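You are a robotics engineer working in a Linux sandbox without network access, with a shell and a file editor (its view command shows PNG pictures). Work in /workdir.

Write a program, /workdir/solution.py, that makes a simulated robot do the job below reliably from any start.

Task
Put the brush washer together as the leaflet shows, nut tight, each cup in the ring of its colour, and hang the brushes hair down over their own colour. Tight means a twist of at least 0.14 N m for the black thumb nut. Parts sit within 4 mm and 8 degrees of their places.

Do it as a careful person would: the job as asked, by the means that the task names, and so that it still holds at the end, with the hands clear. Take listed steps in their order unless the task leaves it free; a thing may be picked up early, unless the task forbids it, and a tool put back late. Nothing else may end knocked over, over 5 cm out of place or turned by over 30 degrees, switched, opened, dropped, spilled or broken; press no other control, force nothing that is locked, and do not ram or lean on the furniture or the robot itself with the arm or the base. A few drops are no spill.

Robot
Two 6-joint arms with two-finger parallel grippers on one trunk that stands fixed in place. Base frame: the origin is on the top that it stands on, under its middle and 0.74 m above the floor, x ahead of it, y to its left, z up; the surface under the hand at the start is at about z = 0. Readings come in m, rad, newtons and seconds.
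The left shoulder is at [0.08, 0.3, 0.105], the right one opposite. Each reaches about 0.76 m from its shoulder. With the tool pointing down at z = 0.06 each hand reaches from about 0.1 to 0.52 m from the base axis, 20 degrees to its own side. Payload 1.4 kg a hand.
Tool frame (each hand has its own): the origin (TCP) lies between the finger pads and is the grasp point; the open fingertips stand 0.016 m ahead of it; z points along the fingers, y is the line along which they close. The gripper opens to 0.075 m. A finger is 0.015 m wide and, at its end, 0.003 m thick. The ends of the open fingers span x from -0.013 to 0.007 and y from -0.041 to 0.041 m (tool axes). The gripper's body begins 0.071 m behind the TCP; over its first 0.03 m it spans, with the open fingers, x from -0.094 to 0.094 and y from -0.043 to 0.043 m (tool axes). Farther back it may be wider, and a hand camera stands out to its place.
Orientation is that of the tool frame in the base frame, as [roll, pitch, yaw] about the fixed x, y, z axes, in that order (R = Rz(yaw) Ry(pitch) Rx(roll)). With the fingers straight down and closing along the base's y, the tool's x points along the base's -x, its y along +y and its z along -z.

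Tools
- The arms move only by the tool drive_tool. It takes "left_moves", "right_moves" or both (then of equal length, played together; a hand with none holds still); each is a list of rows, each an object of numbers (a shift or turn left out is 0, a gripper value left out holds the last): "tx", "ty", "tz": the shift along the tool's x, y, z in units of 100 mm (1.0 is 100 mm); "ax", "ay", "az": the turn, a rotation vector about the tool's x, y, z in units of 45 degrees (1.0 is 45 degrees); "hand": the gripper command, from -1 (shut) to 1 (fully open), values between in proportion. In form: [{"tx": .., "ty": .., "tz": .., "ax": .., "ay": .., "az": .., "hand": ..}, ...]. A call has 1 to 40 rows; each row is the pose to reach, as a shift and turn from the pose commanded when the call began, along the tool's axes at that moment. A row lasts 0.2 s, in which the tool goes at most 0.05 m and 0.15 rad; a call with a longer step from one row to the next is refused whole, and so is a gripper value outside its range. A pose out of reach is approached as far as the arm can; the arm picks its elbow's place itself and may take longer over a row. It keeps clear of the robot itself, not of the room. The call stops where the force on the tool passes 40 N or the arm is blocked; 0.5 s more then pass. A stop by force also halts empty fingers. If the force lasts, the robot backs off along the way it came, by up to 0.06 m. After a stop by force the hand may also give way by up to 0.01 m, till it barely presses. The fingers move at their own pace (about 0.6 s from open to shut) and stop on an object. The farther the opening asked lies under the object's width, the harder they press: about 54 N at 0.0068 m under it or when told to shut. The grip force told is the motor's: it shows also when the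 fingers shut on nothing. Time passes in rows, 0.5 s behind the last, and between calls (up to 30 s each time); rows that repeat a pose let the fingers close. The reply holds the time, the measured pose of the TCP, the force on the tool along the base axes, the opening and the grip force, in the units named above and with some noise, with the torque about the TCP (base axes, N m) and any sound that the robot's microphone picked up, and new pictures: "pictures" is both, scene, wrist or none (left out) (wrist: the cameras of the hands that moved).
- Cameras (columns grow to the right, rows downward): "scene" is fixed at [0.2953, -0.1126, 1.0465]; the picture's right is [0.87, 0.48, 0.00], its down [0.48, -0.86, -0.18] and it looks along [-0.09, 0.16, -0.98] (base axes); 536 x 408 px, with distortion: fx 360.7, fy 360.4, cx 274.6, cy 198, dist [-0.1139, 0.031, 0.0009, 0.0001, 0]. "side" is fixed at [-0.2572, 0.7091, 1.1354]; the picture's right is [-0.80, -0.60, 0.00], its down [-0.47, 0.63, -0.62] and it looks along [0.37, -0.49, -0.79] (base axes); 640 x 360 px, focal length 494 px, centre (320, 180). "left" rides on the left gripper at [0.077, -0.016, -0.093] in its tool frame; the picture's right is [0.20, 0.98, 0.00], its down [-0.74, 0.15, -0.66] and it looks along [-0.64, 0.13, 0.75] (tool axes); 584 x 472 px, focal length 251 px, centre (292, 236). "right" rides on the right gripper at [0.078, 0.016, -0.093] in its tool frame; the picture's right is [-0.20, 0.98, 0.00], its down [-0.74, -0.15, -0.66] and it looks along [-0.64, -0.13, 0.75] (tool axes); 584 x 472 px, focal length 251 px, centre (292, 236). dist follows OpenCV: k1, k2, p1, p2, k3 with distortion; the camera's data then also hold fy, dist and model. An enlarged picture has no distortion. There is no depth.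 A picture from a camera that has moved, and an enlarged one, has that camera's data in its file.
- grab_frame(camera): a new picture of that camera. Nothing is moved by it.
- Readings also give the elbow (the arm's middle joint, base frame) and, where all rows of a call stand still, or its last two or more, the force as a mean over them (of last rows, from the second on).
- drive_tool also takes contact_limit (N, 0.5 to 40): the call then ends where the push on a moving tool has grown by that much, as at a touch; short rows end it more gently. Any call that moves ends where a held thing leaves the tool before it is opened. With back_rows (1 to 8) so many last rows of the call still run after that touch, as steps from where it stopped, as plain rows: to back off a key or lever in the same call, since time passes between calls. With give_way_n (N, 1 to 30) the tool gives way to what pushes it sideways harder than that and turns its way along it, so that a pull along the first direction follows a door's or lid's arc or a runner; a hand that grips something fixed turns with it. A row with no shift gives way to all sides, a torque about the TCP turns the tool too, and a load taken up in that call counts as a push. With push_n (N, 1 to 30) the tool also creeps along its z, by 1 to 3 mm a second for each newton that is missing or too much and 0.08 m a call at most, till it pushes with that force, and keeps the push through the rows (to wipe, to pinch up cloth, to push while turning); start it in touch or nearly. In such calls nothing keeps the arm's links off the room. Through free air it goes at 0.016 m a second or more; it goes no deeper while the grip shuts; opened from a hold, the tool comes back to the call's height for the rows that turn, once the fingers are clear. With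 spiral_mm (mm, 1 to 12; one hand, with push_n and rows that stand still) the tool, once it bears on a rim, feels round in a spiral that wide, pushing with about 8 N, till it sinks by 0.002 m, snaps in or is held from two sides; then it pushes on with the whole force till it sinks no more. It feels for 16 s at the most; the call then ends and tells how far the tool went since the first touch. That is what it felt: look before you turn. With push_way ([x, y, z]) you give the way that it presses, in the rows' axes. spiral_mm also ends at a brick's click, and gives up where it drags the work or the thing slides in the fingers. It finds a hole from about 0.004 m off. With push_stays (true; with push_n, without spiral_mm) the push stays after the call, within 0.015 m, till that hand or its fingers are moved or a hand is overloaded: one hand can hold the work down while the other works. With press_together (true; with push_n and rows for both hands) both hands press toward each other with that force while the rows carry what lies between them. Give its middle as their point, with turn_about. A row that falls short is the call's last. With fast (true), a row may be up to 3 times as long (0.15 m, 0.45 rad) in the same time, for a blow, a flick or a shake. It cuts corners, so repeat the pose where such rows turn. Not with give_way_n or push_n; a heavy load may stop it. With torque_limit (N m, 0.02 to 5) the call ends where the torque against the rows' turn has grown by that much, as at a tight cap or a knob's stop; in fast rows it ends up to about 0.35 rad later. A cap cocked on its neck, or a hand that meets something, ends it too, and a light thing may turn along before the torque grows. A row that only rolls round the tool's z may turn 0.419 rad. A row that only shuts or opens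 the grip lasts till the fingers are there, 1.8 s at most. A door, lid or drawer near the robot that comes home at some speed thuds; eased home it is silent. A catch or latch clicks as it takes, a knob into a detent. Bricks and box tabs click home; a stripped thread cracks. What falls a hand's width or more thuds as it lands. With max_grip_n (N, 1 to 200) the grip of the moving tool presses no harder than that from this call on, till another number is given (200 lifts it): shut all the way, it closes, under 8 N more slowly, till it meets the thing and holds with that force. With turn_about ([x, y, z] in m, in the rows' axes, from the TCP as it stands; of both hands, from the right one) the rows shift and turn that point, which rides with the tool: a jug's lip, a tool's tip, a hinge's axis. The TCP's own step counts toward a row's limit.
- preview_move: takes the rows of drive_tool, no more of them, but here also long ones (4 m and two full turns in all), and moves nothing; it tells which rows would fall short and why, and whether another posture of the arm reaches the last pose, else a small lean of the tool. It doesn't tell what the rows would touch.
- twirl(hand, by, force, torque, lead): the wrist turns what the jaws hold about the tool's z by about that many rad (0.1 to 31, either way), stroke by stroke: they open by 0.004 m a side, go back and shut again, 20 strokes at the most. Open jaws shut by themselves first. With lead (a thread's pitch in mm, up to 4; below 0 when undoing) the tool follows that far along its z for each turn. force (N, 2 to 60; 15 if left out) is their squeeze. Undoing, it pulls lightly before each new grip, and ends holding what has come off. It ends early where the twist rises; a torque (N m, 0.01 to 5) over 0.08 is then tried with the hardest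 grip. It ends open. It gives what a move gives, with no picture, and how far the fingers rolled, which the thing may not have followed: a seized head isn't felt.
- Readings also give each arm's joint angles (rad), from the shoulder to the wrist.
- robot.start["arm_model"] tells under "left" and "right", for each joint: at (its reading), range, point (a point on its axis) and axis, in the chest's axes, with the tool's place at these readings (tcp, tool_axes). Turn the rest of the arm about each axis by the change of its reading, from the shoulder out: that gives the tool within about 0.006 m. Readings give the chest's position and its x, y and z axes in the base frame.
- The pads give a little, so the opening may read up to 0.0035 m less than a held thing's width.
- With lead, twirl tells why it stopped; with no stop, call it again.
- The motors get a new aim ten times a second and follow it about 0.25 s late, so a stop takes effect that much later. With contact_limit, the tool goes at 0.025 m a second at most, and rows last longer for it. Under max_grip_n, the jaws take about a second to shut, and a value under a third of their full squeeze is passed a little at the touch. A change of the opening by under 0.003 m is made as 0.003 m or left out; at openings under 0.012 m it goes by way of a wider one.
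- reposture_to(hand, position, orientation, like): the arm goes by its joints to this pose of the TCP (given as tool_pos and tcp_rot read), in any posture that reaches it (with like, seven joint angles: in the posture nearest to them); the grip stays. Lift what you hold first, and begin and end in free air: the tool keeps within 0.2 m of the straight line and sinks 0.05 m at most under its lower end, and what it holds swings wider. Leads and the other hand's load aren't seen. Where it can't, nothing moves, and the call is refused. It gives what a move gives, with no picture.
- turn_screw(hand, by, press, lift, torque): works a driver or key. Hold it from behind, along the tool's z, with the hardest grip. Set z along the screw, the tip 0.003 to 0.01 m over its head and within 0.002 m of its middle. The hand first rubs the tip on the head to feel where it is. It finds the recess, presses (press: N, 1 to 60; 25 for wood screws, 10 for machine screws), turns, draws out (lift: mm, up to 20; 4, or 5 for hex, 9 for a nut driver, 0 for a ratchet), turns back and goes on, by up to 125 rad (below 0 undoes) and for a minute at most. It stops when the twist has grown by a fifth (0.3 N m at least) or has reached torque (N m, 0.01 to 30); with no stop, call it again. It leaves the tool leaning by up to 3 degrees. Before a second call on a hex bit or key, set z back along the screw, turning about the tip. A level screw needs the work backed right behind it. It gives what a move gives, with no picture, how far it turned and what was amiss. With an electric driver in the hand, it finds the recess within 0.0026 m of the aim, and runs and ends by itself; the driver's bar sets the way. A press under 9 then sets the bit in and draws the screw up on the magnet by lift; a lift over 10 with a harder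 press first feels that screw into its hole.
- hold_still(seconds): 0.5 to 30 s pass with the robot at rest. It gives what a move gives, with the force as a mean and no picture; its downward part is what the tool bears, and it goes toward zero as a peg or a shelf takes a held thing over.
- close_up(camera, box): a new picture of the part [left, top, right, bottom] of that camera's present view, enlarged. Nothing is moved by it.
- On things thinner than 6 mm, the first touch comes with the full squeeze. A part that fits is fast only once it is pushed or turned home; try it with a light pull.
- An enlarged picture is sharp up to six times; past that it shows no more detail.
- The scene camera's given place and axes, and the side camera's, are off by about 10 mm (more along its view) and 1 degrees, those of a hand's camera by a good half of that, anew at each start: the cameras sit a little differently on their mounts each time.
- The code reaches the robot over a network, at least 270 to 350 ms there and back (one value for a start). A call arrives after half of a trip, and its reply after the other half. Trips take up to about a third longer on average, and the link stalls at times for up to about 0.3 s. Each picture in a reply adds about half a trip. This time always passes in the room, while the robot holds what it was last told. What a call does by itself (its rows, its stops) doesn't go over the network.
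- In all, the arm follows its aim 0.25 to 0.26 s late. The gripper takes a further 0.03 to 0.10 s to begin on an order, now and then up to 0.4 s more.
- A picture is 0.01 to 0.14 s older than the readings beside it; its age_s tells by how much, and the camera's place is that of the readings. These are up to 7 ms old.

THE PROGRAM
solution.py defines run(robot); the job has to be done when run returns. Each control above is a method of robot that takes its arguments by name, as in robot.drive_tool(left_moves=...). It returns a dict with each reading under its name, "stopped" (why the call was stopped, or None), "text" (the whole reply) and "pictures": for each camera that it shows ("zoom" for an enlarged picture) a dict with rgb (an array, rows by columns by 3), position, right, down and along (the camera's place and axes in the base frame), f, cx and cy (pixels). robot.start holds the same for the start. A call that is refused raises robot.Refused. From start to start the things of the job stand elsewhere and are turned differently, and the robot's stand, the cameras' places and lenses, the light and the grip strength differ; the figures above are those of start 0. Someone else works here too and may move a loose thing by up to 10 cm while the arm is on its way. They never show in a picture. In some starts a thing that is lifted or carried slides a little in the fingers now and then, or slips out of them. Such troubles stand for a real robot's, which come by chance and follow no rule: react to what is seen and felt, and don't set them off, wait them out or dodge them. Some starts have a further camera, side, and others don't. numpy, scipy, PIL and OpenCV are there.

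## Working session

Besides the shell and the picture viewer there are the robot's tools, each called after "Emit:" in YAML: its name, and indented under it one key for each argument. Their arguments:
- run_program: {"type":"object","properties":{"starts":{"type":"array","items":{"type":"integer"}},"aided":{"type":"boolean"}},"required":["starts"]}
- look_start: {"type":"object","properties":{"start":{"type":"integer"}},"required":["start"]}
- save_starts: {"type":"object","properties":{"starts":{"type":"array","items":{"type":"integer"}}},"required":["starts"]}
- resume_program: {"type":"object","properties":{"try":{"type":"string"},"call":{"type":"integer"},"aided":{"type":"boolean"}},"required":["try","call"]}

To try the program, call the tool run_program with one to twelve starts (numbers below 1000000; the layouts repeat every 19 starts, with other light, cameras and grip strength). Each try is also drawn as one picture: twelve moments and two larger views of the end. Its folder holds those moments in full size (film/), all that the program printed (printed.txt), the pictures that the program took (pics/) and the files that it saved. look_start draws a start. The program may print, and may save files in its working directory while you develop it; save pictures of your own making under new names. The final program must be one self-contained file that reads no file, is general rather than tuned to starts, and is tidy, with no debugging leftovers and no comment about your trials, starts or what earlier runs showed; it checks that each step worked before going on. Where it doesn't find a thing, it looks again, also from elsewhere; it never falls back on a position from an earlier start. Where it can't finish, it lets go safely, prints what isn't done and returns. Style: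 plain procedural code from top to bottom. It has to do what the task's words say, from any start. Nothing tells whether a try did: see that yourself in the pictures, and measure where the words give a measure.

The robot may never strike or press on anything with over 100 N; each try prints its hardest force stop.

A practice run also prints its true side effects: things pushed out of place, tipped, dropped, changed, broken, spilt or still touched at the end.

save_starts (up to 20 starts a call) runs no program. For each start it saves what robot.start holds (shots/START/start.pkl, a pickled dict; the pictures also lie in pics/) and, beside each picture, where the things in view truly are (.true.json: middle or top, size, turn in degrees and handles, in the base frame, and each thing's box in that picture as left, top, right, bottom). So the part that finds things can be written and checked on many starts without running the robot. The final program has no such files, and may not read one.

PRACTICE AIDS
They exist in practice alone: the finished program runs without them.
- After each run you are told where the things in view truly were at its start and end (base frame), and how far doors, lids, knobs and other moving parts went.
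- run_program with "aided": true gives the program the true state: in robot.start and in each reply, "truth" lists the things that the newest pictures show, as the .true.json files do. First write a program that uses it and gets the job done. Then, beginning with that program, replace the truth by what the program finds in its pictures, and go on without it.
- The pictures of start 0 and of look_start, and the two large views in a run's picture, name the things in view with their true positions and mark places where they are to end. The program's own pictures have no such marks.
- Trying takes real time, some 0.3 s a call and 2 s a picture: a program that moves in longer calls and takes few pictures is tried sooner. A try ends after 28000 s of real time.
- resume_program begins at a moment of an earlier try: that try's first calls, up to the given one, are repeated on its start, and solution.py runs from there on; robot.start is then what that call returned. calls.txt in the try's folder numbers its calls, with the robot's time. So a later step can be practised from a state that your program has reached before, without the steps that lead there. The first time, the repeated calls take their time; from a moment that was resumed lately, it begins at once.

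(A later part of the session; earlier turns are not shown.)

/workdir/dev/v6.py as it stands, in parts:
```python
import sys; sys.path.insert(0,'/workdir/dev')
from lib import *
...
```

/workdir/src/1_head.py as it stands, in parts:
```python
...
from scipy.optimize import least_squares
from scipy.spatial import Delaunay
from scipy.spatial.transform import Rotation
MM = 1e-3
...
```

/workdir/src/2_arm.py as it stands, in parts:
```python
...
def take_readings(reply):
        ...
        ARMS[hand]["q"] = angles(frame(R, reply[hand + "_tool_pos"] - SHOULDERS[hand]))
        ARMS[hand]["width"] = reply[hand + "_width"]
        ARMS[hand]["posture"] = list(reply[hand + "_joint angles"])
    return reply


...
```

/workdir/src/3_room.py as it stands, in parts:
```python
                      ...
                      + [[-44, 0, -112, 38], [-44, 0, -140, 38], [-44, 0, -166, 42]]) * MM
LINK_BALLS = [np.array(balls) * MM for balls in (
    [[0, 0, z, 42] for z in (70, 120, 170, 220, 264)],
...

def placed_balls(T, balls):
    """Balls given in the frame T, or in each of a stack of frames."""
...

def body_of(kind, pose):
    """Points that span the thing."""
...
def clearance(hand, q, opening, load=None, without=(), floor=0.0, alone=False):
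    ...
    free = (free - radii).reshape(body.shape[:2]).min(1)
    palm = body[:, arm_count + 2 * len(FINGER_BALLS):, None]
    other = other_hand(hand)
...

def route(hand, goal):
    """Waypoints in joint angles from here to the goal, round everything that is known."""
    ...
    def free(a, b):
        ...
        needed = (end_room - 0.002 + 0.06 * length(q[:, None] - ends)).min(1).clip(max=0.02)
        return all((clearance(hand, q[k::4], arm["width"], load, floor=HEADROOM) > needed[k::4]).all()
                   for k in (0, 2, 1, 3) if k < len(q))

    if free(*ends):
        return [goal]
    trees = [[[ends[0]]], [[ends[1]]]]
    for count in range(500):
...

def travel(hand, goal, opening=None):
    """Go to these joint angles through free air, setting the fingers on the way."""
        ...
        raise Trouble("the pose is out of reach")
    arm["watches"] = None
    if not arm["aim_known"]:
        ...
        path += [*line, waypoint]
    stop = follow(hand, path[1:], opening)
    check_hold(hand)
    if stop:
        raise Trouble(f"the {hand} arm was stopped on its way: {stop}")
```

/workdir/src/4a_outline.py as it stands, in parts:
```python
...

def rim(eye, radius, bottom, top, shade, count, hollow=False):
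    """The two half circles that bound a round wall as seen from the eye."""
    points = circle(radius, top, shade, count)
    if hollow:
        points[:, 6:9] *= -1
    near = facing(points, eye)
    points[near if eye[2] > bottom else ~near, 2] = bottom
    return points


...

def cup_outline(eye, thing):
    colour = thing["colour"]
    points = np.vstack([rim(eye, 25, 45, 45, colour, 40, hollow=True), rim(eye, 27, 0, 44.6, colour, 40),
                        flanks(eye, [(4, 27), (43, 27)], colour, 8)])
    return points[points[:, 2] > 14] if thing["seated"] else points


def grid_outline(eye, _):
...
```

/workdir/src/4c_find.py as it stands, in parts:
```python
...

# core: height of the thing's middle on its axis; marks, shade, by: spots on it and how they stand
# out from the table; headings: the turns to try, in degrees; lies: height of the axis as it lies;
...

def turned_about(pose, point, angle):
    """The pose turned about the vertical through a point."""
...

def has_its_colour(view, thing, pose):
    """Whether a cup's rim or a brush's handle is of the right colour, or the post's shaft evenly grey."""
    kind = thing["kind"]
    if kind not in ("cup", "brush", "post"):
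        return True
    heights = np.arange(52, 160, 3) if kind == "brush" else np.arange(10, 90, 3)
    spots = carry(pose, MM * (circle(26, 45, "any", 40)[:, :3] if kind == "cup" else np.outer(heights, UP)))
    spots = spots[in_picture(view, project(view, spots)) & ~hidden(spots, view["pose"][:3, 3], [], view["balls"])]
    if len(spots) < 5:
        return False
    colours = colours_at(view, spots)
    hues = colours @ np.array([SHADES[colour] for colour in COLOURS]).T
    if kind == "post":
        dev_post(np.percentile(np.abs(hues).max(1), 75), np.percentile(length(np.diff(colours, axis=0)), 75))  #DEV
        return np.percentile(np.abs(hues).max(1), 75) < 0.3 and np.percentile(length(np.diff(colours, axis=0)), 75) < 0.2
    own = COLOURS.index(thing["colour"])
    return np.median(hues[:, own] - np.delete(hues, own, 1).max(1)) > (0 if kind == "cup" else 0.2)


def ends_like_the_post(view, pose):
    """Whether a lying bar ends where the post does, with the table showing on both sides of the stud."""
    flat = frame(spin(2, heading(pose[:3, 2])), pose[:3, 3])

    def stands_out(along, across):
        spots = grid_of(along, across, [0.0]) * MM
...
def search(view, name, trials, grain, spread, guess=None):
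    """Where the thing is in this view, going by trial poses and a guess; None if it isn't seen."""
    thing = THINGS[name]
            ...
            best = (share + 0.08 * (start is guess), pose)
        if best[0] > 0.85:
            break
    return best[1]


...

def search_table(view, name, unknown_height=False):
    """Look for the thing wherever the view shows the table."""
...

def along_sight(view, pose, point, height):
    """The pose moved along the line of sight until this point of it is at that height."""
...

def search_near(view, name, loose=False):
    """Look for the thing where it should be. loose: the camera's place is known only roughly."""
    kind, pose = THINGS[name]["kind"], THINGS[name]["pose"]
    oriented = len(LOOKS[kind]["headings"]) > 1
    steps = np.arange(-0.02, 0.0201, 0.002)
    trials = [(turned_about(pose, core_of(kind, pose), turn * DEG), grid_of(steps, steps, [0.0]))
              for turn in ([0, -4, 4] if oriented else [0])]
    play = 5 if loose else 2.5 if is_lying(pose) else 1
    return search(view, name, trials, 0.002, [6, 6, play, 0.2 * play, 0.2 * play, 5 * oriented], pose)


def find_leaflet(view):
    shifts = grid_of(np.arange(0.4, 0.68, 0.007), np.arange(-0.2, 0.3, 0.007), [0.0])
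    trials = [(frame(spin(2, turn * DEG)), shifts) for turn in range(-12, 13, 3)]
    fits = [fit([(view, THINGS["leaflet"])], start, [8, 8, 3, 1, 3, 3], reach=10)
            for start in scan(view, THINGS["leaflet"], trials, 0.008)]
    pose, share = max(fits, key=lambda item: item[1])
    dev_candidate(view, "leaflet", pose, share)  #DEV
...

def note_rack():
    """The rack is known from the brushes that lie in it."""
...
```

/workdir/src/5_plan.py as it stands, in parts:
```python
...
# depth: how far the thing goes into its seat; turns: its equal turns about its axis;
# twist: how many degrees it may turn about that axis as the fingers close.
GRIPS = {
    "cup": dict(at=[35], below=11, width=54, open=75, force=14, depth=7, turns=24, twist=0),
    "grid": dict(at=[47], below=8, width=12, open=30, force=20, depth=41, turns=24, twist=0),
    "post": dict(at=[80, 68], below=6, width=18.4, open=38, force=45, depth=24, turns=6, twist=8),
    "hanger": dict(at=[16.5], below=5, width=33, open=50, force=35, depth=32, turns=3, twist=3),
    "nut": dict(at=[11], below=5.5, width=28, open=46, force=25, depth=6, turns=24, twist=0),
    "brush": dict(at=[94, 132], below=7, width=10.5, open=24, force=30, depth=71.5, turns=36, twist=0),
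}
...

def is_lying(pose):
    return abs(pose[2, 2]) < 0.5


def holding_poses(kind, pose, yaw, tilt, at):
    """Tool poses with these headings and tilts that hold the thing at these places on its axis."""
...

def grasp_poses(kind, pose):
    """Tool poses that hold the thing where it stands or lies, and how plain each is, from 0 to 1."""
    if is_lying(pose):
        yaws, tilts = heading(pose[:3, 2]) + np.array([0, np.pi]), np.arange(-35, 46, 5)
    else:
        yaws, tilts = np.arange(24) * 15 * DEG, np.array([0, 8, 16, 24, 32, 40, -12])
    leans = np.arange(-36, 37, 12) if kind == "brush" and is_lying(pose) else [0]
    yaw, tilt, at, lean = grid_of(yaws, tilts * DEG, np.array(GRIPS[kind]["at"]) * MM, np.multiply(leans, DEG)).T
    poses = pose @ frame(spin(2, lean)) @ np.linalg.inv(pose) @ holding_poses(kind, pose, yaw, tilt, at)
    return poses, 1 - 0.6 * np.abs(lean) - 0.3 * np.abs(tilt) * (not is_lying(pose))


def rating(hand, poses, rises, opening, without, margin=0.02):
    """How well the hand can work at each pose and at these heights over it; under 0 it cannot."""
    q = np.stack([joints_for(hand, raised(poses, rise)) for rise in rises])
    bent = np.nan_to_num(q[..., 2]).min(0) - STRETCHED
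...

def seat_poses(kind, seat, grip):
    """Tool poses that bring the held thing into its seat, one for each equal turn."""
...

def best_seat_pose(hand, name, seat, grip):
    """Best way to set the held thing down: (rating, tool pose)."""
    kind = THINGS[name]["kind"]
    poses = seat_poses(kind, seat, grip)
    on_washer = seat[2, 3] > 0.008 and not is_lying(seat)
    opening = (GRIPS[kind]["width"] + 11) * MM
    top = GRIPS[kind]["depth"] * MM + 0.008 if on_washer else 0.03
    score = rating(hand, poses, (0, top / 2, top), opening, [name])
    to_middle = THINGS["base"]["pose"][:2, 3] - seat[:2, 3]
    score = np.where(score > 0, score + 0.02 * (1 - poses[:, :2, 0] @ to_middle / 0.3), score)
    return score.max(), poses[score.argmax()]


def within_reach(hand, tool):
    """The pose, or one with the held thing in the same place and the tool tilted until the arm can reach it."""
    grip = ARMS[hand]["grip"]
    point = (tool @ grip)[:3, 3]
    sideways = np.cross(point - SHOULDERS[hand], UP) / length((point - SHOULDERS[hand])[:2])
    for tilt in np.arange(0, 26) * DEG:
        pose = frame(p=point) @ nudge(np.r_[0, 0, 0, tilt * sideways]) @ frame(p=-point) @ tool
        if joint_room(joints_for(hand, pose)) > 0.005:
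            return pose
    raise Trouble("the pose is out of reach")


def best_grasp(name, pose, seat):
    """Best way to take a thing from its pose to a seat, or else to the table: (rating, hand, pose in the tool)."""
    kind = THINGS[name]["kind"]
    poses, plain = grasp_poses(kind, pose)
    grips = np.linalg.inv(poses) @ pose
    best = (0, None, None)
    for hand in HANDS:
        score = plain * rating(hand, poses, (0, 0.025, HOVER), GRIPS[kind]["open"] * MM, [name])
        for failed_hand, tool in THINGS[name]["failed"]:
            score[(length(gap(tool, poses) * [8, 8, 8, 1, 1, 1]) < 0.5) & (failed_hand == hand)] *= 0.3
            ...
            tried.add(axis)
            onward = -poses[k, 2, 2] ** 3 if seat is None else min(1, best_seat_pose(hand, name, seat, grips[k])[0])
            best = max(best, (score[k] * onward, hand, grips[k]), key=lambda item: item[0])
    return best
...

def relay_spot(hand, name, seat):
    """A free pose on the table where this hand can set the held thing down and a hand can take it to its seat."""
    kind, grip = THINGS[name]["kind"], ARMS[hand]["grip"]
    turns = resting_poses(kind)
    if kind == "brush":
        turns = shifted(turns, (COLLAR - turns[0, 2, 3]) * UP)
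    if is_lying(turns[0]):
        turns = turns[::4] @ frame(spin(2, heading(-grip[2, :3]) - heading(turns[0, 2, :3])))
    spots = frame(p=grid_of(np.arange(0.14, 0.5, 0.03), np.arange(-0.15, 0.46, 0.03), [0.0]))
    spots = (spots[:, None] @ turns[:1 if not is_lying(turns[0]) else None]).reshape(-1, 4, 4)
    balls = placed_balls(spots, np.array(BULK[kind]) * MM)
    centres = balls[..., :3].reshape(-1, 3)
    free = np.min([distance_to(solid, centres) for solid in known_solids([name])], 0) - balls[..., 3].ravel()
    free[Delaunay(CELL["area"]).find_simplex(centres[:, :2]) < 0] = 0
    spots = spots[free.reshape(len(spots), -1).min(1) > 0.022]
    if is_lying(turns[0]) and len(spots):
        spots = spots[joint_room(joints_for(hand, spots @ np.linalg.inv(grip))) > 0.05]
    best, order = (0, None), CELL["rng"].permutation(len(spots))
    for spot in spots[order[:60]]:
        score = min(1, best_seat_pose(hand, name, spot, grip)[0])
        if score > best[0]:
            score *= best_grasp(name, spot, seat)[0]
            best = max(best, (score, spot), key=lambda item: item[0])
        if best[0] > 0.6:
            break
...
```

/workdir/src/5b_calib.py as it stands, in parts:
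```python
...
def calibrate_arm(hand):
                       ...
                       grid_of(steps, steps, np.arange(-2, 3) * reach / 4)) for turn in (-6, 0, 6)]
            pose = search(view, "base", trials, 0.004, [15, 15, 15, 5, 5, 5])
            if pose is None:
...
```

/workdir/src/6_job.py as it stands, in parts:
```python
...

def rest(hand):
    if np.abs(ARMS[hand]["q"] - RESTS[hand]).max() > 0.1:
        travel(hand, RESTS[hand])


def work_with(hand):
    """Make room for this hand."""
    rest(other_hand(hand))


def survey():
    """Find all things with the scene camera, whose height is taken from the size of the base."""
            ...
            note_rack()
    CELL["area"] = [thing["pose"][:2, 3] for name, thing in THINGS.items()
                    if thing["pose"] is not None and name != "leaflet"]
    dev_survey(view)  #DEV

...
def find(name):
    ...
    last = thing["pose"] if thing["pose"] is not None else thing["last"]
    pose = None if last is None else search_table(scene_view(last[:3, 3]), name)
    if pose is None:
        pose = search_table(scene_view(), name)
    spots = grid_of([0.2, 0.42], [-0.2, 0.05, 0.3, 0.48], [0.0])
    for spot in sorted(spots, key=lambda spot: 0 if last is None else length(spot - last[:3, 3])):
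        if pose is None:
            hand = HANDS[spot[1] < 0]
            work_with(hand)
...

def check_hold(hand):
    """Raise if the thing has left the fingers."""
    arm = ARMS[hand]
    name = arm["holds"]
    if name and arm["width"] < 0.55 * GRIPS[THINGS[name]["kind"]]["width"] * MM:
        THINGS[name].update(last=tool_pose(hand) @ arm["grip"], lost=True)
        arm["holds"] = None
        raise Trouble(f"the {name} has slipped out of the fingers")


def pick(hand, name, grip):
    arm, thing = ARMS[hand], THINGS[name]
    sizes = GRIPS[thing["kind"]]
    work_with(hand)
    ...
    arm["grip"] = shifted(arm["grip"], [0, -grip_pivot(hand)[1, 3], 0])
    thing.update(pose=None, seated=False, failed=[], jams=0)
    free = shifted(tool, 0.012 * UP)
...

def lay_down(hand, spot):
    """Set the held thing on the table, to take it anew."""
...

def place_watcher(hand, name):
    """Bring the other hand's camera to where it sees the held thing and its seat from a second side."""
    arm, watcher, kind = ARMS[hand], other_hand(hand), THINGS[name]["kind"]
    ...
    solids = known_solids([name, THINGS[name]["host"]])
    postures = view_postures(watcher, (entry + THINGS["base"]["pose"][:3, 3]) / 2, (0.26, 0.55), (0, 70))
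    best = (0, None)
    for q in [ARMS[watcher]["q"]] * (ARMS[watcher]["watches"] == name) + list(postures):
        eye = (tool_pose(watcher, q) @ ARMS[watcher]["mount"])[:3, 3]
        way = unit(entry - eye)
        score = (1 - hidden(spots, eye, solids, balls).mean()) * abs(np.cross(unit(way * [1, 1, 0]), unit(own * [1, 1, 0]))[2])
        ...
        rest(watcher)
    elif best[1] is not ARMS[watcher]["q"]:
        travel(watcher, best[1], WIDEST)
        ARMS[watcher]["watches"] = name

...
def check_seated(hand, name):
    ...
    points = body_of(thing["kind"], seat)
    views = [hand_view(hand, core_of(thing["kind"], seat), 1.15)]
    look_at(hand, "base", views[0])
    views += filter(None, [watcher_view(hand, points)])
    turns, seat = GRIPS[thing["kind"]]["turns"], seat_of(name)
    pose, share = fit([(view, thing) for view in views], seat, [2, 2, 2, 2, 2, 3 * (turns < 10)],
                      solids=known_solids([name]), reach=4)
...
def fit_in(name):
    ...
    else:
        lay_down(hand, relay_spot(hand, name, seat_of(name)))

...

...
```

```bash
cd /workdir/dev; export OMP_NUM_THREADS=1; cp -r ../src /tmp/src_022; cat > /tmp/e.py <<'EOF'
import sys; sys.path.insert(0,'/workdir/dev')
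from ed import *
sub('from scipy.spatial import Delaunay','from scipy.spatial import ConvexHull')
sub('''        ARMS[hand]["width"] = reply[hand + "_width"]
''','''        ARMS[hand]["width"] = reply[hand + "_width"]
        ARMS[hand]["squeeze"] = reply[hand + "_finger_force"]
''')
func('check_hold','''
def check_hold(hand):
    """Raise if the thing has left the fingers."""
    arm = ARMS[hand]
    name = arm["holds"]
    if name and arm["squeeze"] < 3:
        take_readings(CELL["robot"].hold_still(seconds=1.0))
    if name and arm["width"] < 0.55 * GRIPS[THINGS[name]["kind"]]["width"] * MM:
        THINGS[name].update(last=tool_pose(hand) @ arm["grip"], lost=True, fell=True)
        arm["holds"] = None
        dev_note("SLIP", name, THINGS[name]["last"][:3, 3] / MM)  #DEV
        raise Trouble(f"the {name} has slipped out of the fingers")
''')
sub('''    stop = follow(hand, path[1:], opening)
    check_hold(hand)
''','''    stop = follow(hand, path[1:], opening)
    for each in HANDS:
        check_hold(each)
''')
# ---- clearance
sub('''def placed_balls(T, balls):''','''def rough_balls(hand, q):
    """A few large balls that enclose the arm with its hand and camera."""
    lens = ARMS[hand]["mount"][:3, 3]
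    balls = np.r_[ROUGH_HAND, [[*lens, 0.032], [0.025, 0, -0.11, 0.025]]]
    return robot_balls(hand, q, balls)


def room_between(a, b):
    """Least distance between two sets of balls; either may be a stack of sets."""
    a, b = a[..., :, None, :], b[..., None, :, :]
    return (length(a[..., :3] - b[..., :3]) - a[..., 3] - b[..., 3]).min((-1, -2))


def placed_balls(T, balls):''')
sub('''LINK_BALLS = [''','''ROUGH_HAND = np.array([[-44, 0, -166, 44], [-44, 0, -120, 44], [-65, 0, -70, 50], [-15, 0, -70, 54], [-8, 0, -15, 48]]) * MM
LINK_BALLS = [''')
between('''    palm = body[:, arm_count + 2 * len(FINGER_BALLS):, None]''','''def route(''','''    palm, other = body[:, arm_count + 2 * len(FINGER_BALLS):], other_hand(hand)
    beside = rough_balls(other, RESTS[other] if alone else ARMS[other]["q"])
    over_others = np.maximum(palm[..., 2] - 0.03, 0.06 - beyond_area(palm)) - palm[..., 3]
    return np.min([free, over_others.min(1), room_between(palm, body[:, :len(LINK_BALLS[0]) + 2]) - 0.008,
                   room_between(rough_balls(hand, q), beside) - 0.025], 0)


def beyond_area(points):
    """How far the points are outside the part of the table where the things of this job stood."""
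    return (points[..., :2] @ CELL["area"][:, :2].T + CELL["area"][:, 2]).max(-1)


''')
sub('''    CELL["area"] = [thing["pose"][:2, 3] for name, thing in THINGS.items()
                    if thing["pose"] is not None and name != "leaflet"]
''','''    note_area()
''')
sub('''def note_rack():''','''def note_area():
    found = [body_of(thing["kind"], thing["pose"])[:, :2] for name, thing in THINGS.items()
             if thing["pose"] is not None and name != "leaflet"]
    if found:
        CELL["area"] = ConvexHull(np.vstack(found)).equations


def note_rack():''')
sub('rack=[], tight=False,','rack=[], area=np.zeros((1, 3)), tight=False,\n               ')
between('''    trees = [[[ends[0]]], [[ends[1]]]]''','''def travel(''','''    trees, highest = [[[ends[0]]], [[ends[1]]]], tool_pose(hand, ends)[:, 2, 3].max() + (0.03 if load else 0.2)
    for count in range(1500):
        tree, other = trees[count % 2], trees[1 - count % 2]
        target = ends[0] + rng.uniform(-0.1, 1.1) * (goal - ends[0]) + rng.normal(0, min(0.7, 0.15 + count / 500), 6)
        target = np.clip(target, LOWEST + 0.05, HIGHEST - 0.05)
        branch = min(tree, key=lambda chain: length(chain[-1] - target))
        step = branch[-1] + (target - branch[-1]) * min(1, rng.uniform(0.2, 1.2) / length(target - branch[-1]))
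        if tool_pose(hand, step)[2, 3] > highest + count / 3000 or not free(branch[-1], step):
            continue
        tree.append(branch + [step])
        meeting = min(other, key=lambda chain: length(chain[-1] - step))
        if free(step, meeting[-1]):
            path = (tree[-1] + meeting[::-1])[::1 if count % 2 == 0 else -1]
            short, at = [], 0
            while at < len(path) - 1:
                at = next(k for k in range(len(path) - 1, at, -1) if k == at + 1 or free(path[at], path[k]))
                short.append(path[at])
            dev_note("route", hand, count, len(short))  #DEV
            return short
    raise Trouble("there is no free way to the pose")


''')
sub('''        return all((clearance(hand, q[k::4], arm["width"], load, floor=HEADROOM) > needed[k::4]).all()
                   for k in (0, 2, 1, 3) if k < len(q))
''','''        return all((clearance(hand, q[part], arm["width"], load, floor=HEADROOM) > needed[part]).all()
                   for part in (slice(None, None, -8), slice(None)))
''')
func('rest','''
def rest(hand):
    """Take the arm out of the way; the other goes first if it bars the way."""
    if np.abs(ARMS[hand]["q"] - RESTS[hand]).max() > 0.1:
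        other = other_hand(hand)
        way = rough_balls(hand, np.linspace(ARMS[hand]["q"], RESTS[hand], 30))
        if ARMS[hand]["watches"] and room_between(way, rough_balls(other, ARMS[other]["q"])).min() < 0:
            ARMS[hand]["watches"] = None
            rest(other)
        travel(hand, RESTS[hand])
''')
sub('hand = HANDS[spot[1] < 0]','hand = "right" if spot[1] < 0 else "left"')
sub('''    postures = view_postures(watcher, (entry + THINGS["base"]["pose"][:3, 3]) / 2, (0.26, 0.55), (0, 70))
    best = (0, None)
    for q in [ARMS[watcher]["q"]] * (ARMS[watcher]["watches"] == name) + list(postures):
''','''    postures = view_postures(watcher, (entry + THINGS["base"]["pose"][:3, 3]) / 2, (0.26, 0.55), (0, 70))
    lowered = rough_balls(hand, joints_for(hand, home))
    best = (0, None)
    for q in postures[room_between(rough_balls(watcher, postures), lowered) > 0.05]:
''')
sub('''    elif best[1] is not ARMS[watcher]["q"]:
''','''    else:
''')
sub('def place_watcher(hand, name):','def place_watcher(hand, name, home):')
sub('    place_watcher(hand, name)\n','    place_watcher(hand, name, tool)\n')
sub('ARMS[watcher]["watches"] = name','ARMS[watcher]["watches"] = True')
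sub('["watches"] = None','["watches"] = False',0) if 0 else None
EOF
python3 /tmp/e.py; sed -i 's/\["watches"\] = None/["watches"] = False/; s/watches=None/watches=False/' ../src/*.py
sed -i "s/CELL\['area'\]=\[.*/note_area()/" p4.py
cat > r2.py <<'EOF'
from p4 import *
lib.dev_note=print
load_ck('/workdir/runs/022_start0/ck0098.pkl'); note_area()
for k in range(4):
    t=time.time()
    try: r=route('left',RESTS['left']); print(len(r),[tool_pose('left',q)[:3,3] for q in r],time.time()-t)
    except Trouble as e: print(e,time.time()-t)
load_ck('/workdir/runs/022_start2/ck0095.pkl'); note_area()
n='yellow cup'; tool=best_seat_pose('left',n,seat_of(n),ARMS['left']['grip'])[1]; g=joints_for('left',shifted(tool,.027*UP)); print(ARMS['left']['q'],g)
for k in range(4):
    t=time.time(); r=route('left',g); P=np.vstack([np.linspace(a,b,20) for a,b in zip([ARMS['left']['q']]+r,r)]); print(len(r),tool_pose('left',P)[:,2,3].max(),time.time()-t)
EOF
timeout 300 python3 r2.py
```

```text
route left 319 3
3 [array([0.06, 0.09, 0.2 ]), array([0.13, 0.24, 0.28]), array([-0.01,  0.58,  0.17])] 2.674837350845337
route left 134 3
3 [array([-0.  ,  0.19,  0.19]), array([0.18, 0.27, 0.24]), array([-0.01,  0.58,  0.17])] 0.9832746982574463
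route left 273 4
4 [array([0.04, 0.15, 0.18]), array([0.16, 0.21, 0.25]), array([0.19, 0.26, 0.33]), array([-0.01,  0.58,  0.17])] 1.8353703022003174
route left 428 4
4 [array([0.1 , 0.14, 0.12]), array([0.07, 0.22, 0.2 ]), array([0.19, 0.27, 0.3 ]), array([-0.01,  0.58,  0.17])] 2.611656427383423
[-1.06  0.38  1.46  1.32 -0.03 -1.37] [-0.61  0.24  1.74  1.17 -0.04 -1.71]
route left 14 2
2 0.1250234762506621 0.09457683563232422
route left 47 3
3 0.12055513970734649 0.3021061420440674
route left 7 2
2 0.11992423951587086 0.07620072364807129
route left 27 2
2 0.1430601336203071 0.11418533325195312
```

```bash
cd /workdir/dev; export OMP_NUM_THREADS=1; cat > /tmp/e.py <<'EOF'
import sys; sys.path.insert(0,'/workdir/dev')
from ed import *
# ---- outlines
func('rim','''
def rim(eye, radius, bottom, top, shade, count, hollow=False):
    """The two half circles that bound a round wall as seen from the eye."""
    low, high = circle(radius, bottom, shade, count), circle(radius, top, shade, count)
    if hollow:
        low[:, 6:9] = high[:, 6:9] = -low[:, 6:9]
    near = facing(high, eye)
    return np.vstack([low[near == (eye[2] > bottom)], high[near != (eye[2] > top)]])
''')
func('cup_outline','''
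def cup_outline(eye, thing):
    colour = thing["colour"]
    mouth = [rim(eye, 25, 45, 45, colour, 40, hollow=True)] * bool(eye[2] > 55)
    points = np.vstack([rim(eye, 27, 0, 44.6, colour, 40), flanks(eye, [(4, 27), (43, 27)], colour, 8), *mouth])
    return points[points[:, 2] > 14] if thing["seated"] else points
''')
sub('''def body_of(kind, pose):''','''def lowest_point(kind, pose):
    """Height of the thing's lowest point, for a pose or a stack of them."""
    up = pose[..., 2, 2].clip(-1, 1)
    return pose[..., 2, 3] + np.min([np.minimum(bottom * up, top * up) - radius * np.sqrt(1 - up ** 2)
                                     for _, round_, (_, radius, bottom, top) in SOLIDS[kind] if round_], 0)


def room_of(name, poses):
    """Least distance from the thing, at each of these poses, to all others."""
    balls = placed_balls(poses, np.array(BULK[THINGS[name]["kind"]]) * MM)
    free = np.min([distance_to(solid, balls[..., :3].reshape(-1, 3)) for solid in known_solids([name])], 0)
    return (free.reshape(balls.shape[:-1]) - balls[..., 3]).min(-1)


def body_of(kind, pose):''')
between('# core: height of the thing','def turned_about(','''# core: height of the thing's middle on its axis; stances: slopes of that axis, in degrees from the
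# vertical, at which it rests on the table, the usual one first; headings: the turns to try; marks,
# shade, by: spots on it and how they stand out from the table; beside: darker spots next to it.
LOOKS = {
    "base": dict(core=12, stances=[0], headings=np.arange(0, 360, 10),
                 marks=[[-76, 0, 12], [38, 66, 12], [38, -66, 12], [-30, 0, 12]], shade="white", by=0.1),
    "cup": dict(core=22, stances=[0, 90, 180], headings=[0], marks=[[0, 0, 45]], shade="white", by=0.0),
    "grid": dict(core=7, stances=[0, 109], headings=[0], marks=[[0, 0, 7]], shade="dark", by=0.08),
    "nut": dict(core=11, stances=[0, 43, 90, 180], headings=[0], marks=[[0, 0, 13]], shade="dark", by=0.08),
    "hanger": dict(core=20, stances=[0], headings=np.arange(0, 120, 6),
                   marks=[[52, 0, 10], [-26, 45, 10], [-26, -45, 10]], shade="white", by=0.12),
    "post": dict(core=55, stances=[90], headings=np.arange(0, 360, 4),
                 marks=[[0, -8, 55], [0, -8, 10], [0, -8, 88]], shade="white", by=0.05,
                 beside=[[15, 0, 55], [-15, 0, 55], [0, 0, -7], [0, 0, 122], [15, 0, 10], [-15, 0, 10]]),
    "brush": dict(core=90, stances=[90], headings=np.arange(0, 360, 5),
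                  marks=[[0, 0, 90], [0, 0, 60], [0, 0, 120]], shade=None, by=0.2),
}
RACK = 0.022  # height of a brush's axis in the rack
GOOD_FITS = {"base": 0.5, "cup": 0.55, "grid": 0.62, "nut": 0.7, "hanger": 0.6, "post": 0.45, "brush": 0.62}


def core_of(kind, pose):
    return pose[..., :3, 3] + LOOKS[kind]["core"] * MM * pose[..., :3, 2]


def onto_table(kind, poses):
    """The shifts that set the thing on the table, with its middle over the origin."""
    return -core_of(kind, poses) * [1, 1, 0] - lowest_point(kind, poses)[..., None] * UP


def resting_poses(kind, stance):
    """The thing at rest over the origin, turned every way."""
    headings = LOOKS[kind]["headings"]
    if stance % 180 and len(headings) == 1:
        headings = np.arange(0, 360, 12)
    poses = frame(spin(2, np.multiply(headings, DEG)) @ spin(1, stance * DEG) @ spin(2, -90 * DEG))
    return shifted(poses, onto_table(kind, poses))


def stance_of(kind, pose):
    return min(LOOKS[kind]["stances"], key=lambda stance: abs(stance * DEG - np.arccos(pose[2, 2].clip(-1, 1))))


def is_lying(pose):
    return abs(pose[2, 2]) < 0.95


''')
sub('''def is_lying(pose):
    return abs(pose[2, 2]) < 0.5


''','')
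func('has_its_colour','''
def has_its_colour(view, thing, pose):
    """Whether a cup or a brush's handle is of the right colour, or the post's shaft evenly grey."""
    kind = thing["kind"]
    if kind not in ("cup", "brush", "post"):
        return True
    if kind != "cup":
        spots = np.outer(np.arange(52, 160, 3) if kind == "brush" else np.arange(10, 90, 3), UP)
    elif (view["pose"][:3, 3] - pose[:3, 3]) @ pose[:3, 2] > 0.055:
        spots = circle(26, 45, "any", 40)[:, :3]
    else:
        spots = circle(12, 12, "any", 20)[:, :3]
    spots = carry(pose, spots * MM)
    spots = spots[in_picture(view, project(view, spots)) & ~hidden(spots, view["pose"][:3, 3], [], view["balls"])]
    if len(spots) < 5:
        return False
    colours = colours_at(view, spots)
    hues = colours @ np.array([SHADES[colour] for colour in COLOURS]).T
    if kind == "post":
        dev_post(np.percentile(np.abs(hues).max(1), 75), np.percentile(length(np.diff(colours, axis=0)), 75))  #DEV
        return np.percentile(np.abs(hues).max(1), 75) < 0.3 and np.percentile(length(np.diff(colours, axis=0)), 75) < 0.2
    own = COLOURS.index(thing["colour"])
    return np.median(hues[:, own] - np.delete(hues, own, 1).max(1)) > (0 if len(hues) > 20 and kind == "cup" else 0.2)
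''')
sub('''    """Where the thing is in this view, going by trial poses and a guess; None if it isn't seen."""''','''    """The thing in this view, going by trial poses and a guess: (share of its outline, pose or None)."""''')
sub('''        if best[0] > 0.85:
            break
    return best[1]
''','''        if best[0] > 0.85:
            break
    return best if best[1] is not None else (0, None)
''')
sub('pose = search(view, "base", trials, 0.004, [15, 15, 15, 5, 5, 5])','pose = search(view, "base", trials, 0.004, [15, 15, 15, 5, 5, 5])[1]')
between('def search_table(','def along_sight(','''def likely_poses(view, thing, stance, spots):
    """Trials for the thing in this stance, at those of the spots where the picture has its colours."""
    kind, look = thing["kind"], LOOKS[thing["kind"]]
    if kind == "cup" and stance:
        look = dict(marks=[[0, 0, 12]], shade=None, by=0.1)
    shade = SHADES[look["shade"] or thing["colour"]]
    table = np.median(colours_at(view, spots), 0)
    turns, trials = resting_poses(kind, stance), []
    if kind == "brush" and not thing["fell"]:
        turns = shifted(turns, (RACK - turns[0, 2, 3]) * UP)
    if kind in ("post", "brush"):
        middle = colours_at(view, spots + carry(turns[0], np.array(look["marks"][0]) * MM)) - table
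        grey = np.abs(middle @ np.array([SHADES["red"], SHADES["yellow"]]).T - 0.08).max(1) < 0.16
        spots = spots[(middle @ shade > look["by"]) & (grey | bool(thing["colour"]))]
    for turn in turns:
        likely, marks = spots, carry(turn, np.array(look["marks"]) * MM)
        for mark in marks:
            likely = likely[(colours_at(view, likely + mark) - table) @ shade > look["by"]]
        for spot in look.get("beside", []):
            step = colours_at(view, likely + marks[0]) - colours_at(view, likely + carry(turn, np.array(spot) * MM))
            likely = likely[step @ shade > 0.1]
        trials.append((turn, likely))
    return trials


def search_table(view, name, unknown_height=False):
    """Look for the thing wherever the view shows the table; if it fell, in all stances and on other things too."""
    thing = THINGS[name]
    kind, spots = thing["kind"], table_spots(0.003)
    spots = spots[in_picture(view, project(view, spots))]
    for solid in known_solids([name]) if kind != "brush" and not thing["fell"] else []:
        for height in (0.004, 0.022):
            spots = spots[distance_to(solid, spots + height * UP) > 0.003]
    if not len(spots):
        return None
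    found = []
    for stance in LOOKS[kind]["stances"][:None if thing["fell"] else 1]:
        height = 30 if unknown_height else 10 if thing["fell"] else 3 if stance else 0
        oriented = stance % 180 > 0 or len(LOOKS[kind]["headings"]) > 1
        found.append(search(view, name, likely_poses(view, thing, stance, spots), 0.003, [6, 6, height, 0.3, 0.3, 6 * oriented]))
    pose = max(found, key=lambda item: item[0])[1]
    if pose is not None and (thing["fell"] or kind == "brush" and CELL["rack"]):
        return come_to_rest(view, name, pose)
    return pose


def come_to_rest(view, name, pose):
    """The pose moved along the line of sight until the thing lies on the table, or on what is under it."""
    kind = THINGS[name]["kind"]
    core = core_of(kind, pose)
    if kind == "brush" and any(distance_to(solid, core[None] * [1, 1, 0]) < 0.025 and solid[0][:3, 0] @ pose[:3, 2] > 0.99
                               for solid in CELL["rack"]):
        return along_sight(view, pose, core, RACK)
    poses = np.array([along_sight(view, pose, core, core[2] - lowest_point(kind, pose) + rise)
                      for rise in np.arange(0, 0.15, 0.002)])
    return poses[np.argmax(room_of(name, poses) > -0.004)]


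''')
func('search_near','''
def search_near(view, name, loose=False):
    """Look for the thing where it should be. loose: the camera's place is known only roughly."""
    thing = THINGS[name]
    kind, pose = thing["kind"], thing["pose"]
    oriented = is_lying(pose) or len(LOOKS[kind]["headings"]) > 1
    steps = np.arange(-0.02, 0.0201, 0.002)
    shifts = grid_of(steps, steps, [-0.008, 0.0, 0.008])
    trials = [(turned_about(pose, core_of(kind, pose), turn * DEG), shifts) for turn in ([0, -4, 4] if oriented else [0])]
    lean = 5 if thing["fell"] else 1 if loose or is_lying(pose) else 0.3
    found = [search(view, name, trials, 0.002, [6, 6, 5, lean, lean, 5 * oriented], pose)]
    for stance in LOOKS[kind]["stances"] if thing["fell"] else []:
        place = core_of(kind, pose) * [1, 1, 0] + lowest_point(kind, pose) * UP
        trials = [(shifted(turn, place), shifts[1::3]) for turn in resting_poses(kind, stance)]
        found.append(search(view, name, trials, 0.002, [6, 6, 5, lean, lean, 8]))
    return max(found, key=lambda item: item[0])[1]
''')
sub('''    pose = None if last is None else search_table(scene_view(last[:3, 3]), name)
    if pose is None:
        pose = search_table(scene_view(), name)
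''','''    pose = None if last is None else search_table(scene_view(last[:3, 3]), name)
    if pose is None:
        thing["fell"] = name != "base" and last is not None
        pose = search_table(scene_view(), name)
''')
sub('lost=False, seated=False, failed=[], jams=0)','lost=False, fell=False, seated=False, failed=[], jams=0)')
sub('thing.update(pose=None, seated=False, failed=[], jams=0)','thing.update(pose=None, fell=False, seated=False, failed=[], jams=0)')
# ---- planning
sub('''# twist: how many degrees it may turn about that axis as the fingers close.''','''# twist: how many degrees it may turn about that axis as the fingers close;
# slack: how many degrees short of a stance it may be let go, to tip into it by itself.''')
sub('depth=7, turns=24, twist=0)','depth=7, turns=24, twist=0, slack=18)')
sub('depth=41, turns=24, twist=0)','depth=41, turns=24, twist=0, slack=35)')
sub('twist=8)','twist=8, slack=0)'); sub('twist=3)','twist=3, slack=0)'); sub('depth=6, turns=24, twist=0)','depth=6, turns=24, twist=0, slack=18)'); sub('turns=36, twist=0)','turns=36, twist=0, slack=0)')
func('grasp_poses','''
def grasp_poses(kind, pose):
    """Tool poses that hold the thing where it stands or lies, and how plain each is, from 0 to 1."""
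    usual = stance_of(kind, pose) == LOOKS[kind]["stances"][0]
    yaws = heading(pose[:3, 2]) + np.array([0, np.pi]) if is_lying(pose) else np.arange(24) * 15 * DEG
    tilts = np.arange(-45, 56, 5) if is_lying(pose) or not usual else np.array([0, 8, 16, 24, 32, 40, -12])
    places = GRIPS[kind]["at"] + [12] * (kind == "cup" and not usual)
    leans = np.arange(-36, 37, 12) if kind == "brush" and is_lying(pose) else [0]
    yaw, tilt, at, lean = grid_of(yaws, tilts * DEG, np.multiply(places, MM), np.multiply(leans, DEG)).T
    poses = pose @ frame(spin(2, lean)) @ np.linalg.inv(pose) @ holding_poses(kind, pose, yaw, tilt, at)
    balls = placed_balls(poses, hand_balls("left", GRIPS[kind]["open"] * MM, camera=False))
    free = np.min([distance_to(solid, balls[..., :3].reshape(-1, 3)) for solid in solids_of(kind, pose)], 0)
    fits = (free.reshape(len(poses), -1) - balls[..., 3]).min(1) > -0.001
    return poses[fits], (1 - 0.6 * np.abs(lean) - 0.3 * np.abs(tilt) * (not is_lying(pose)))[fits]
''')
between('def seat_poses(','def within_reach(','''def best_seat_pose(hand, name, seat, grip):
    """Best of the thing's equal turns in which to set it into its seat: (rating, tool pose)."""
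    kind = THINGS[name]["kind"]
    sizes = GRIPS[kind]
    poses = seat @ frame(spin(2, np.arange(sizes["turns"]) * 2 * np.pi / sizes["turns"])) @ np.linalg.inv(grip)
    top = sizes["depth"] * MM + 0.008
    score = rating(hand, poses, (0, top / 2, top), (sizes["width"] + 11) * MM, [name])
    to_middle = THINGS["base"]["pose"][:2, 3] - seat[:2, 3]
    score = np.where(score > 0, score + 0.02 * (1 - poses[:, :2, 0] @ to_middle / 0.3), score)
    return score.max() * (kind in ("post", "brush") or grip[2, 2] < -0.73), poses[score.argmax()]


def setting_down(kind, grip, stance, yaws):
    """For each heading of the tool: its pose to let the held thing go over the origin, and the thing's pose at rest."""
    held = np.arctan2(-grip[0, 2], -grip[2, 2])
    tilt = held - np.copysign(stance * DEG, held)
    slack = GRIPS[kind]["slack"] * DEG
    short = tilt - np.clip(tilt - np.clip(tilt, -20 * DEG, 30 * DEG), -slack, slack)
    tools, rests = (frame(pointing_down(yaws, angle)) for angle in (short, tilt))
    return shifted(tools, onto_table(kind, tools @ grip)), shifted(rests @ grip, onto_table(kind, rests @ grip))


def ways_down(hand, kind, grip):
    """The stances in which the thing, held like this, can be set on the table, each with a rating."""
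    ways = []
    for rank, stance in enumerate(LOOKS[kind]["stances"]):
        tool = setting_down(kind, grip, stance, 0.0)[0]
        balls = placed_balls(tool, hand_balls(hand, GRIPS[kind]["width"] * MM))
        if (balls[:, 2] - balls[:, 3]).min() > 0 and tool[2, 2] < -0.55 and stance != 43:
            ways.append((0.3 ** rank * tool[2, 2] ** 2, stance))
    return sorted(ways)[::-1]


''')
sub('''            onward = -poses[k, 2, 2] ** 3 if seat is None else min(1, best_seat_pose(hand, name, seat, grips[k])[0])
''','''            if seat is None:
                onward = max([worth for worth, _ in ways_down(hand, kind, grips[k])], default=0)
            else:
                onward = min(1, best_seat_pose(hand, name, seat, grips[k])[0])
''')
func('relay_spot','''
def relay_spot(hand, name, seat):
    """Where to set the held thing down so that it can be taken further: (tool pose, the thing's pose at rest)."""
    kind, grip = THINGS[name]["kind"], ARMS[hand]["grip"]
    places = grid_of(np.arange(0.14, 0.5, 0.02), np.arange(-0.15, 0.46, 0.02), [0.0])[:, None]
    best = (0, None, None)
    for worth, stance in ways_down(hand, kind, grip):
        tools, rests = (shifted(poses, places).reshape(-1, 4, 4)
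                        for poses in setting_down(kind, grip, stance, np.arange(24) * 15 * DEG))
        able = np.flatnonzero((joint_room(joints_for(hand, tools)) > 0.1) & (beyond_area(core_of(kind, rests)) < -0.03))
        able = CELL["rng"].permutation(able)[:1500]
        able = able[room_of(name, rests[able]) > 0.022][:200] if len(able) else able
        scores = rating(hand, tools[able], (0, 0.03, HOVER), (GRIPS[kind]["width"] + 11) * MM, [name])
        for score, k in sorted(zip(scores[scores > 0].round(1), able[scores > 0]), key=lambda item: -item[0])[:40]:
            if worth * score > best[0]:
                onward = best_grasp(name, rests[k], seat)[0] or 0.03 * best_grasp(name, rests[k], None)[0]
                best = max(best, (worth * score * onward, tools[k], rests[k]), key=lambda item: item[0])
            if best[0] > 0.6 * worth * score:
                break
    if best[1] is None:
        raise Trouble(f"there is no place to lay the {name} down")
    dev_note("relay", name, best[0], best[2][:3, 3] / MM, best[2][:3, 2])  #DEV
    return best[1:]
''')
func('lay_down','''
def lay_down(hand, name):
    """Set the held thing on the table, to take it anew."""
    work_with(hand)
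    tool, pose = relay_spot(hand, name, seat_of(name))
    travel(hand, joints_for(hand, shifted(tool, HOVER * UP)))
    slide(hand, shifted(tool, 0.012 * UP))
    stays_over = lower_to(hand, shifted(tool, -0.002 * UP))
    dev_note("laid", name, gap(tool, tool_pose(hand)) / ([MM] * 3 + [DEG] * 3))  #DEV
    if stays_over > 0.012:
        slide(hand, shifted(tool, HOVER * UP))
        CELL["rack"].append(tube(0, 30, 0, 30, frame(p=pose[:3, 3] * [1, 1, 0])))
        raise Trouble("something lies on the spot")
    let_go(hand)
    THINGS[name].update(pose=pose, fell=True)
    look_at(hand, name)
''')
sub('lay_down(hand, relay_spot(hand, name, seat_of(name)))','lay_down(hand, name)')
sub('''    views = [hand_view(hand, core_of(thing["kind"], seat), 1.15)]
    look_at(hand, "base", views[0])
''','''    views = [hand_view(hand, core_of(thing["kind"], seat), 1.15)]
    base = search_near(views[0], "base")
    if base is not None:
        note_pose("base", base)
''')
EOF
python3 /tmp/e.py; grep -n "COLLAR\|is_in_rack\|seat_poses" ../src/*.py; (timeout 550 python3 p8.py 0 1 2 3 4 5 6 7 8 9 > /tmp/a.txt &  timeout 550 python3 p8.py 10 11 12 13 14 15 16 17 18 > /tmp/b.txt; wait); cat /tmp/a.txt /tmp/b.txt
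```

```text
0 cR87 cR87 cR95 gL95 gL82 gR87 pL35 hL91 nL62 bL81(-30,-0) bL90(-15,0) bL92(-15,0) bL89(-15,0) bL80(-35,0) bL92(-15,0) 3s
1 cL91 cR87 cL99 gL95 gL91 gR91 pL2 hL91 nL60 bL81(-30,0) bL91(-15,-0) bL92(-15,-0) bL90(-15,-0) bL79(-30,0) bL82(-20,-0) 2s
2 cL99 cL82 cL99 gL82 gL90 gR87 [post relay 31] hL87 nL60 bR5(-8,-36) bL91(-15,-0) bL75(-15,12) bL68(-15,-12) bR19(-5,-24) bL29(-9,-24) 2s
3 cL95 cL99 cL99 gL91 gL84 gL87 pL34 hL82 nL58 bL78(30,0) bL80(10,-0) bL86(-15,0) bL85(-20,0) bL85(-25,-0) bL93(-15,0) 2s
4 cL99 cR99 cR99 gR87 gR87 gR55 pR36 hL91 nR60 bL81(-30,0) bL24(-12,-36) bL94(-15,-0) bL18(-9,24) bL80(-30,0) bL58(-15,12) 3s
5 cR99 cR99 cL99 gL95 gR87 gR95 pR18 hL91 nL7 bL33(-23,24) bL70(-15,-12) bL94(-15,-0) bL30(-9,-24) bL79(-30,-0) bR11(-5,-24) 3s
6 cL93 cR82 cL99 gL95 gR82 gL95 [post relay 31] hL82 nL62 bL80(-30,-0) bL90(-15,0) bL94(-15,0) bL91(-15,0) bL80(-30,-0) bL92(-15,0) 2s
7 cL99 cL96 cL99 gL91 gL82 gR82 [post relay 31] hL78 nL62 bL34(-24,-12) bL85(-20,0) bL31(-9,24) bL90(-15,0) bL24(-14,-24) bL89(-15,0) 2s
8 cL99 cR93 cR99 gL90 gR87 gR91 [post relay 31] hL82 nL62 bL70(-25,-0) bL90(-20,-0) bL91(-15,-0) bL92(-15,-0) bL81(-30,0) bL91(-15,-0) 2s
9 cR91 cR93 cR95 gR87 gL95 gR95 pR35 hL82 nR60 bL80(-35,-0) bL85(-25,0) bL89(-15,-0) bL88(-15,-0) bL81(-30,0) bL94(-15,-0) 3s
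10 cL99 cL82 cL99 gL91 [grid relay 49] gR91 [post relay 31] hL91 nL62 bL78(-30,-0) bL88(-15,0) bL92(-15,0) bL92(-15,0) bL78(-30,-0) bL88(-15,0) 2s
11 cL93 cR87 cR99 gR87 gL87 gR91 [post relay 31] hL82 nR58 bL81(-30,0) bL91(-15,0) bL92(-15,0) bL75(-15,0) bL81(-30,0) bL76(-25,-0) 2s
12 cL87 cR86 cL95 gL82 gL95 gR87 [post relay 31] hL91 nL62 bL75(-30,0) bL85(-15,0) bL83(-25,-0) bL92(-15,0) bL81(-30,0) bL91(-15,0) 2s
13 cL99 cR93 cR99 gL87 gR87 gR95 [post relay 31] hL91 nL62 bL80(-30,0) bL25(-12,-36) bL94(-15,-0) bL11(-12,36) bL80(-30,0) bL55(-15,12) 3s
14 cL87 cR87 cL99 gL82 gR82 gR91 [post relay 31] hL87 nL62 bL66(-30,-0) bL91(-15,-0) bL90(-20,-0) bL92(-15,-0) bL81(-30,-0) bL94(-15,-0) 3s
15 cR83 cL99 cL99 gL82 gR82 gR91 [post relay 31] hL82 nR58 bL81(-40,0) bL91(-15,-0) bL92(-15,-0) bL86(-15,-0) bL79(-35,-0) bL92(-15,-0) 3s
16 cL99 cL87 cL99 gL91 gL82 gL82 [post relay 31] hL91 nR58 bL33(-23,24) bL72(-15,-12) bL89(-15,0) bL33(-14,-24) bL82(-25,-0) bL28(-9,24) 3s
17 cL82 cR87 cL99 gL82 gL91 gR91 pL1 hL87 nR58 bL81(-30,0) bL85(-25,-0) bL94(-15,-0) bL88(-15,-0) bL76(-30,0) bL89(-15,-0) 3s
18 cL93 cL87 cL99 gL95 gL91 gR82 pL36 hL91 nL62 bL78(30,0) bL83(5,-0) bL38(-14,-24) bL89(-15,0) bL72(-30,-0) bL92(-15,0) 3s
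```

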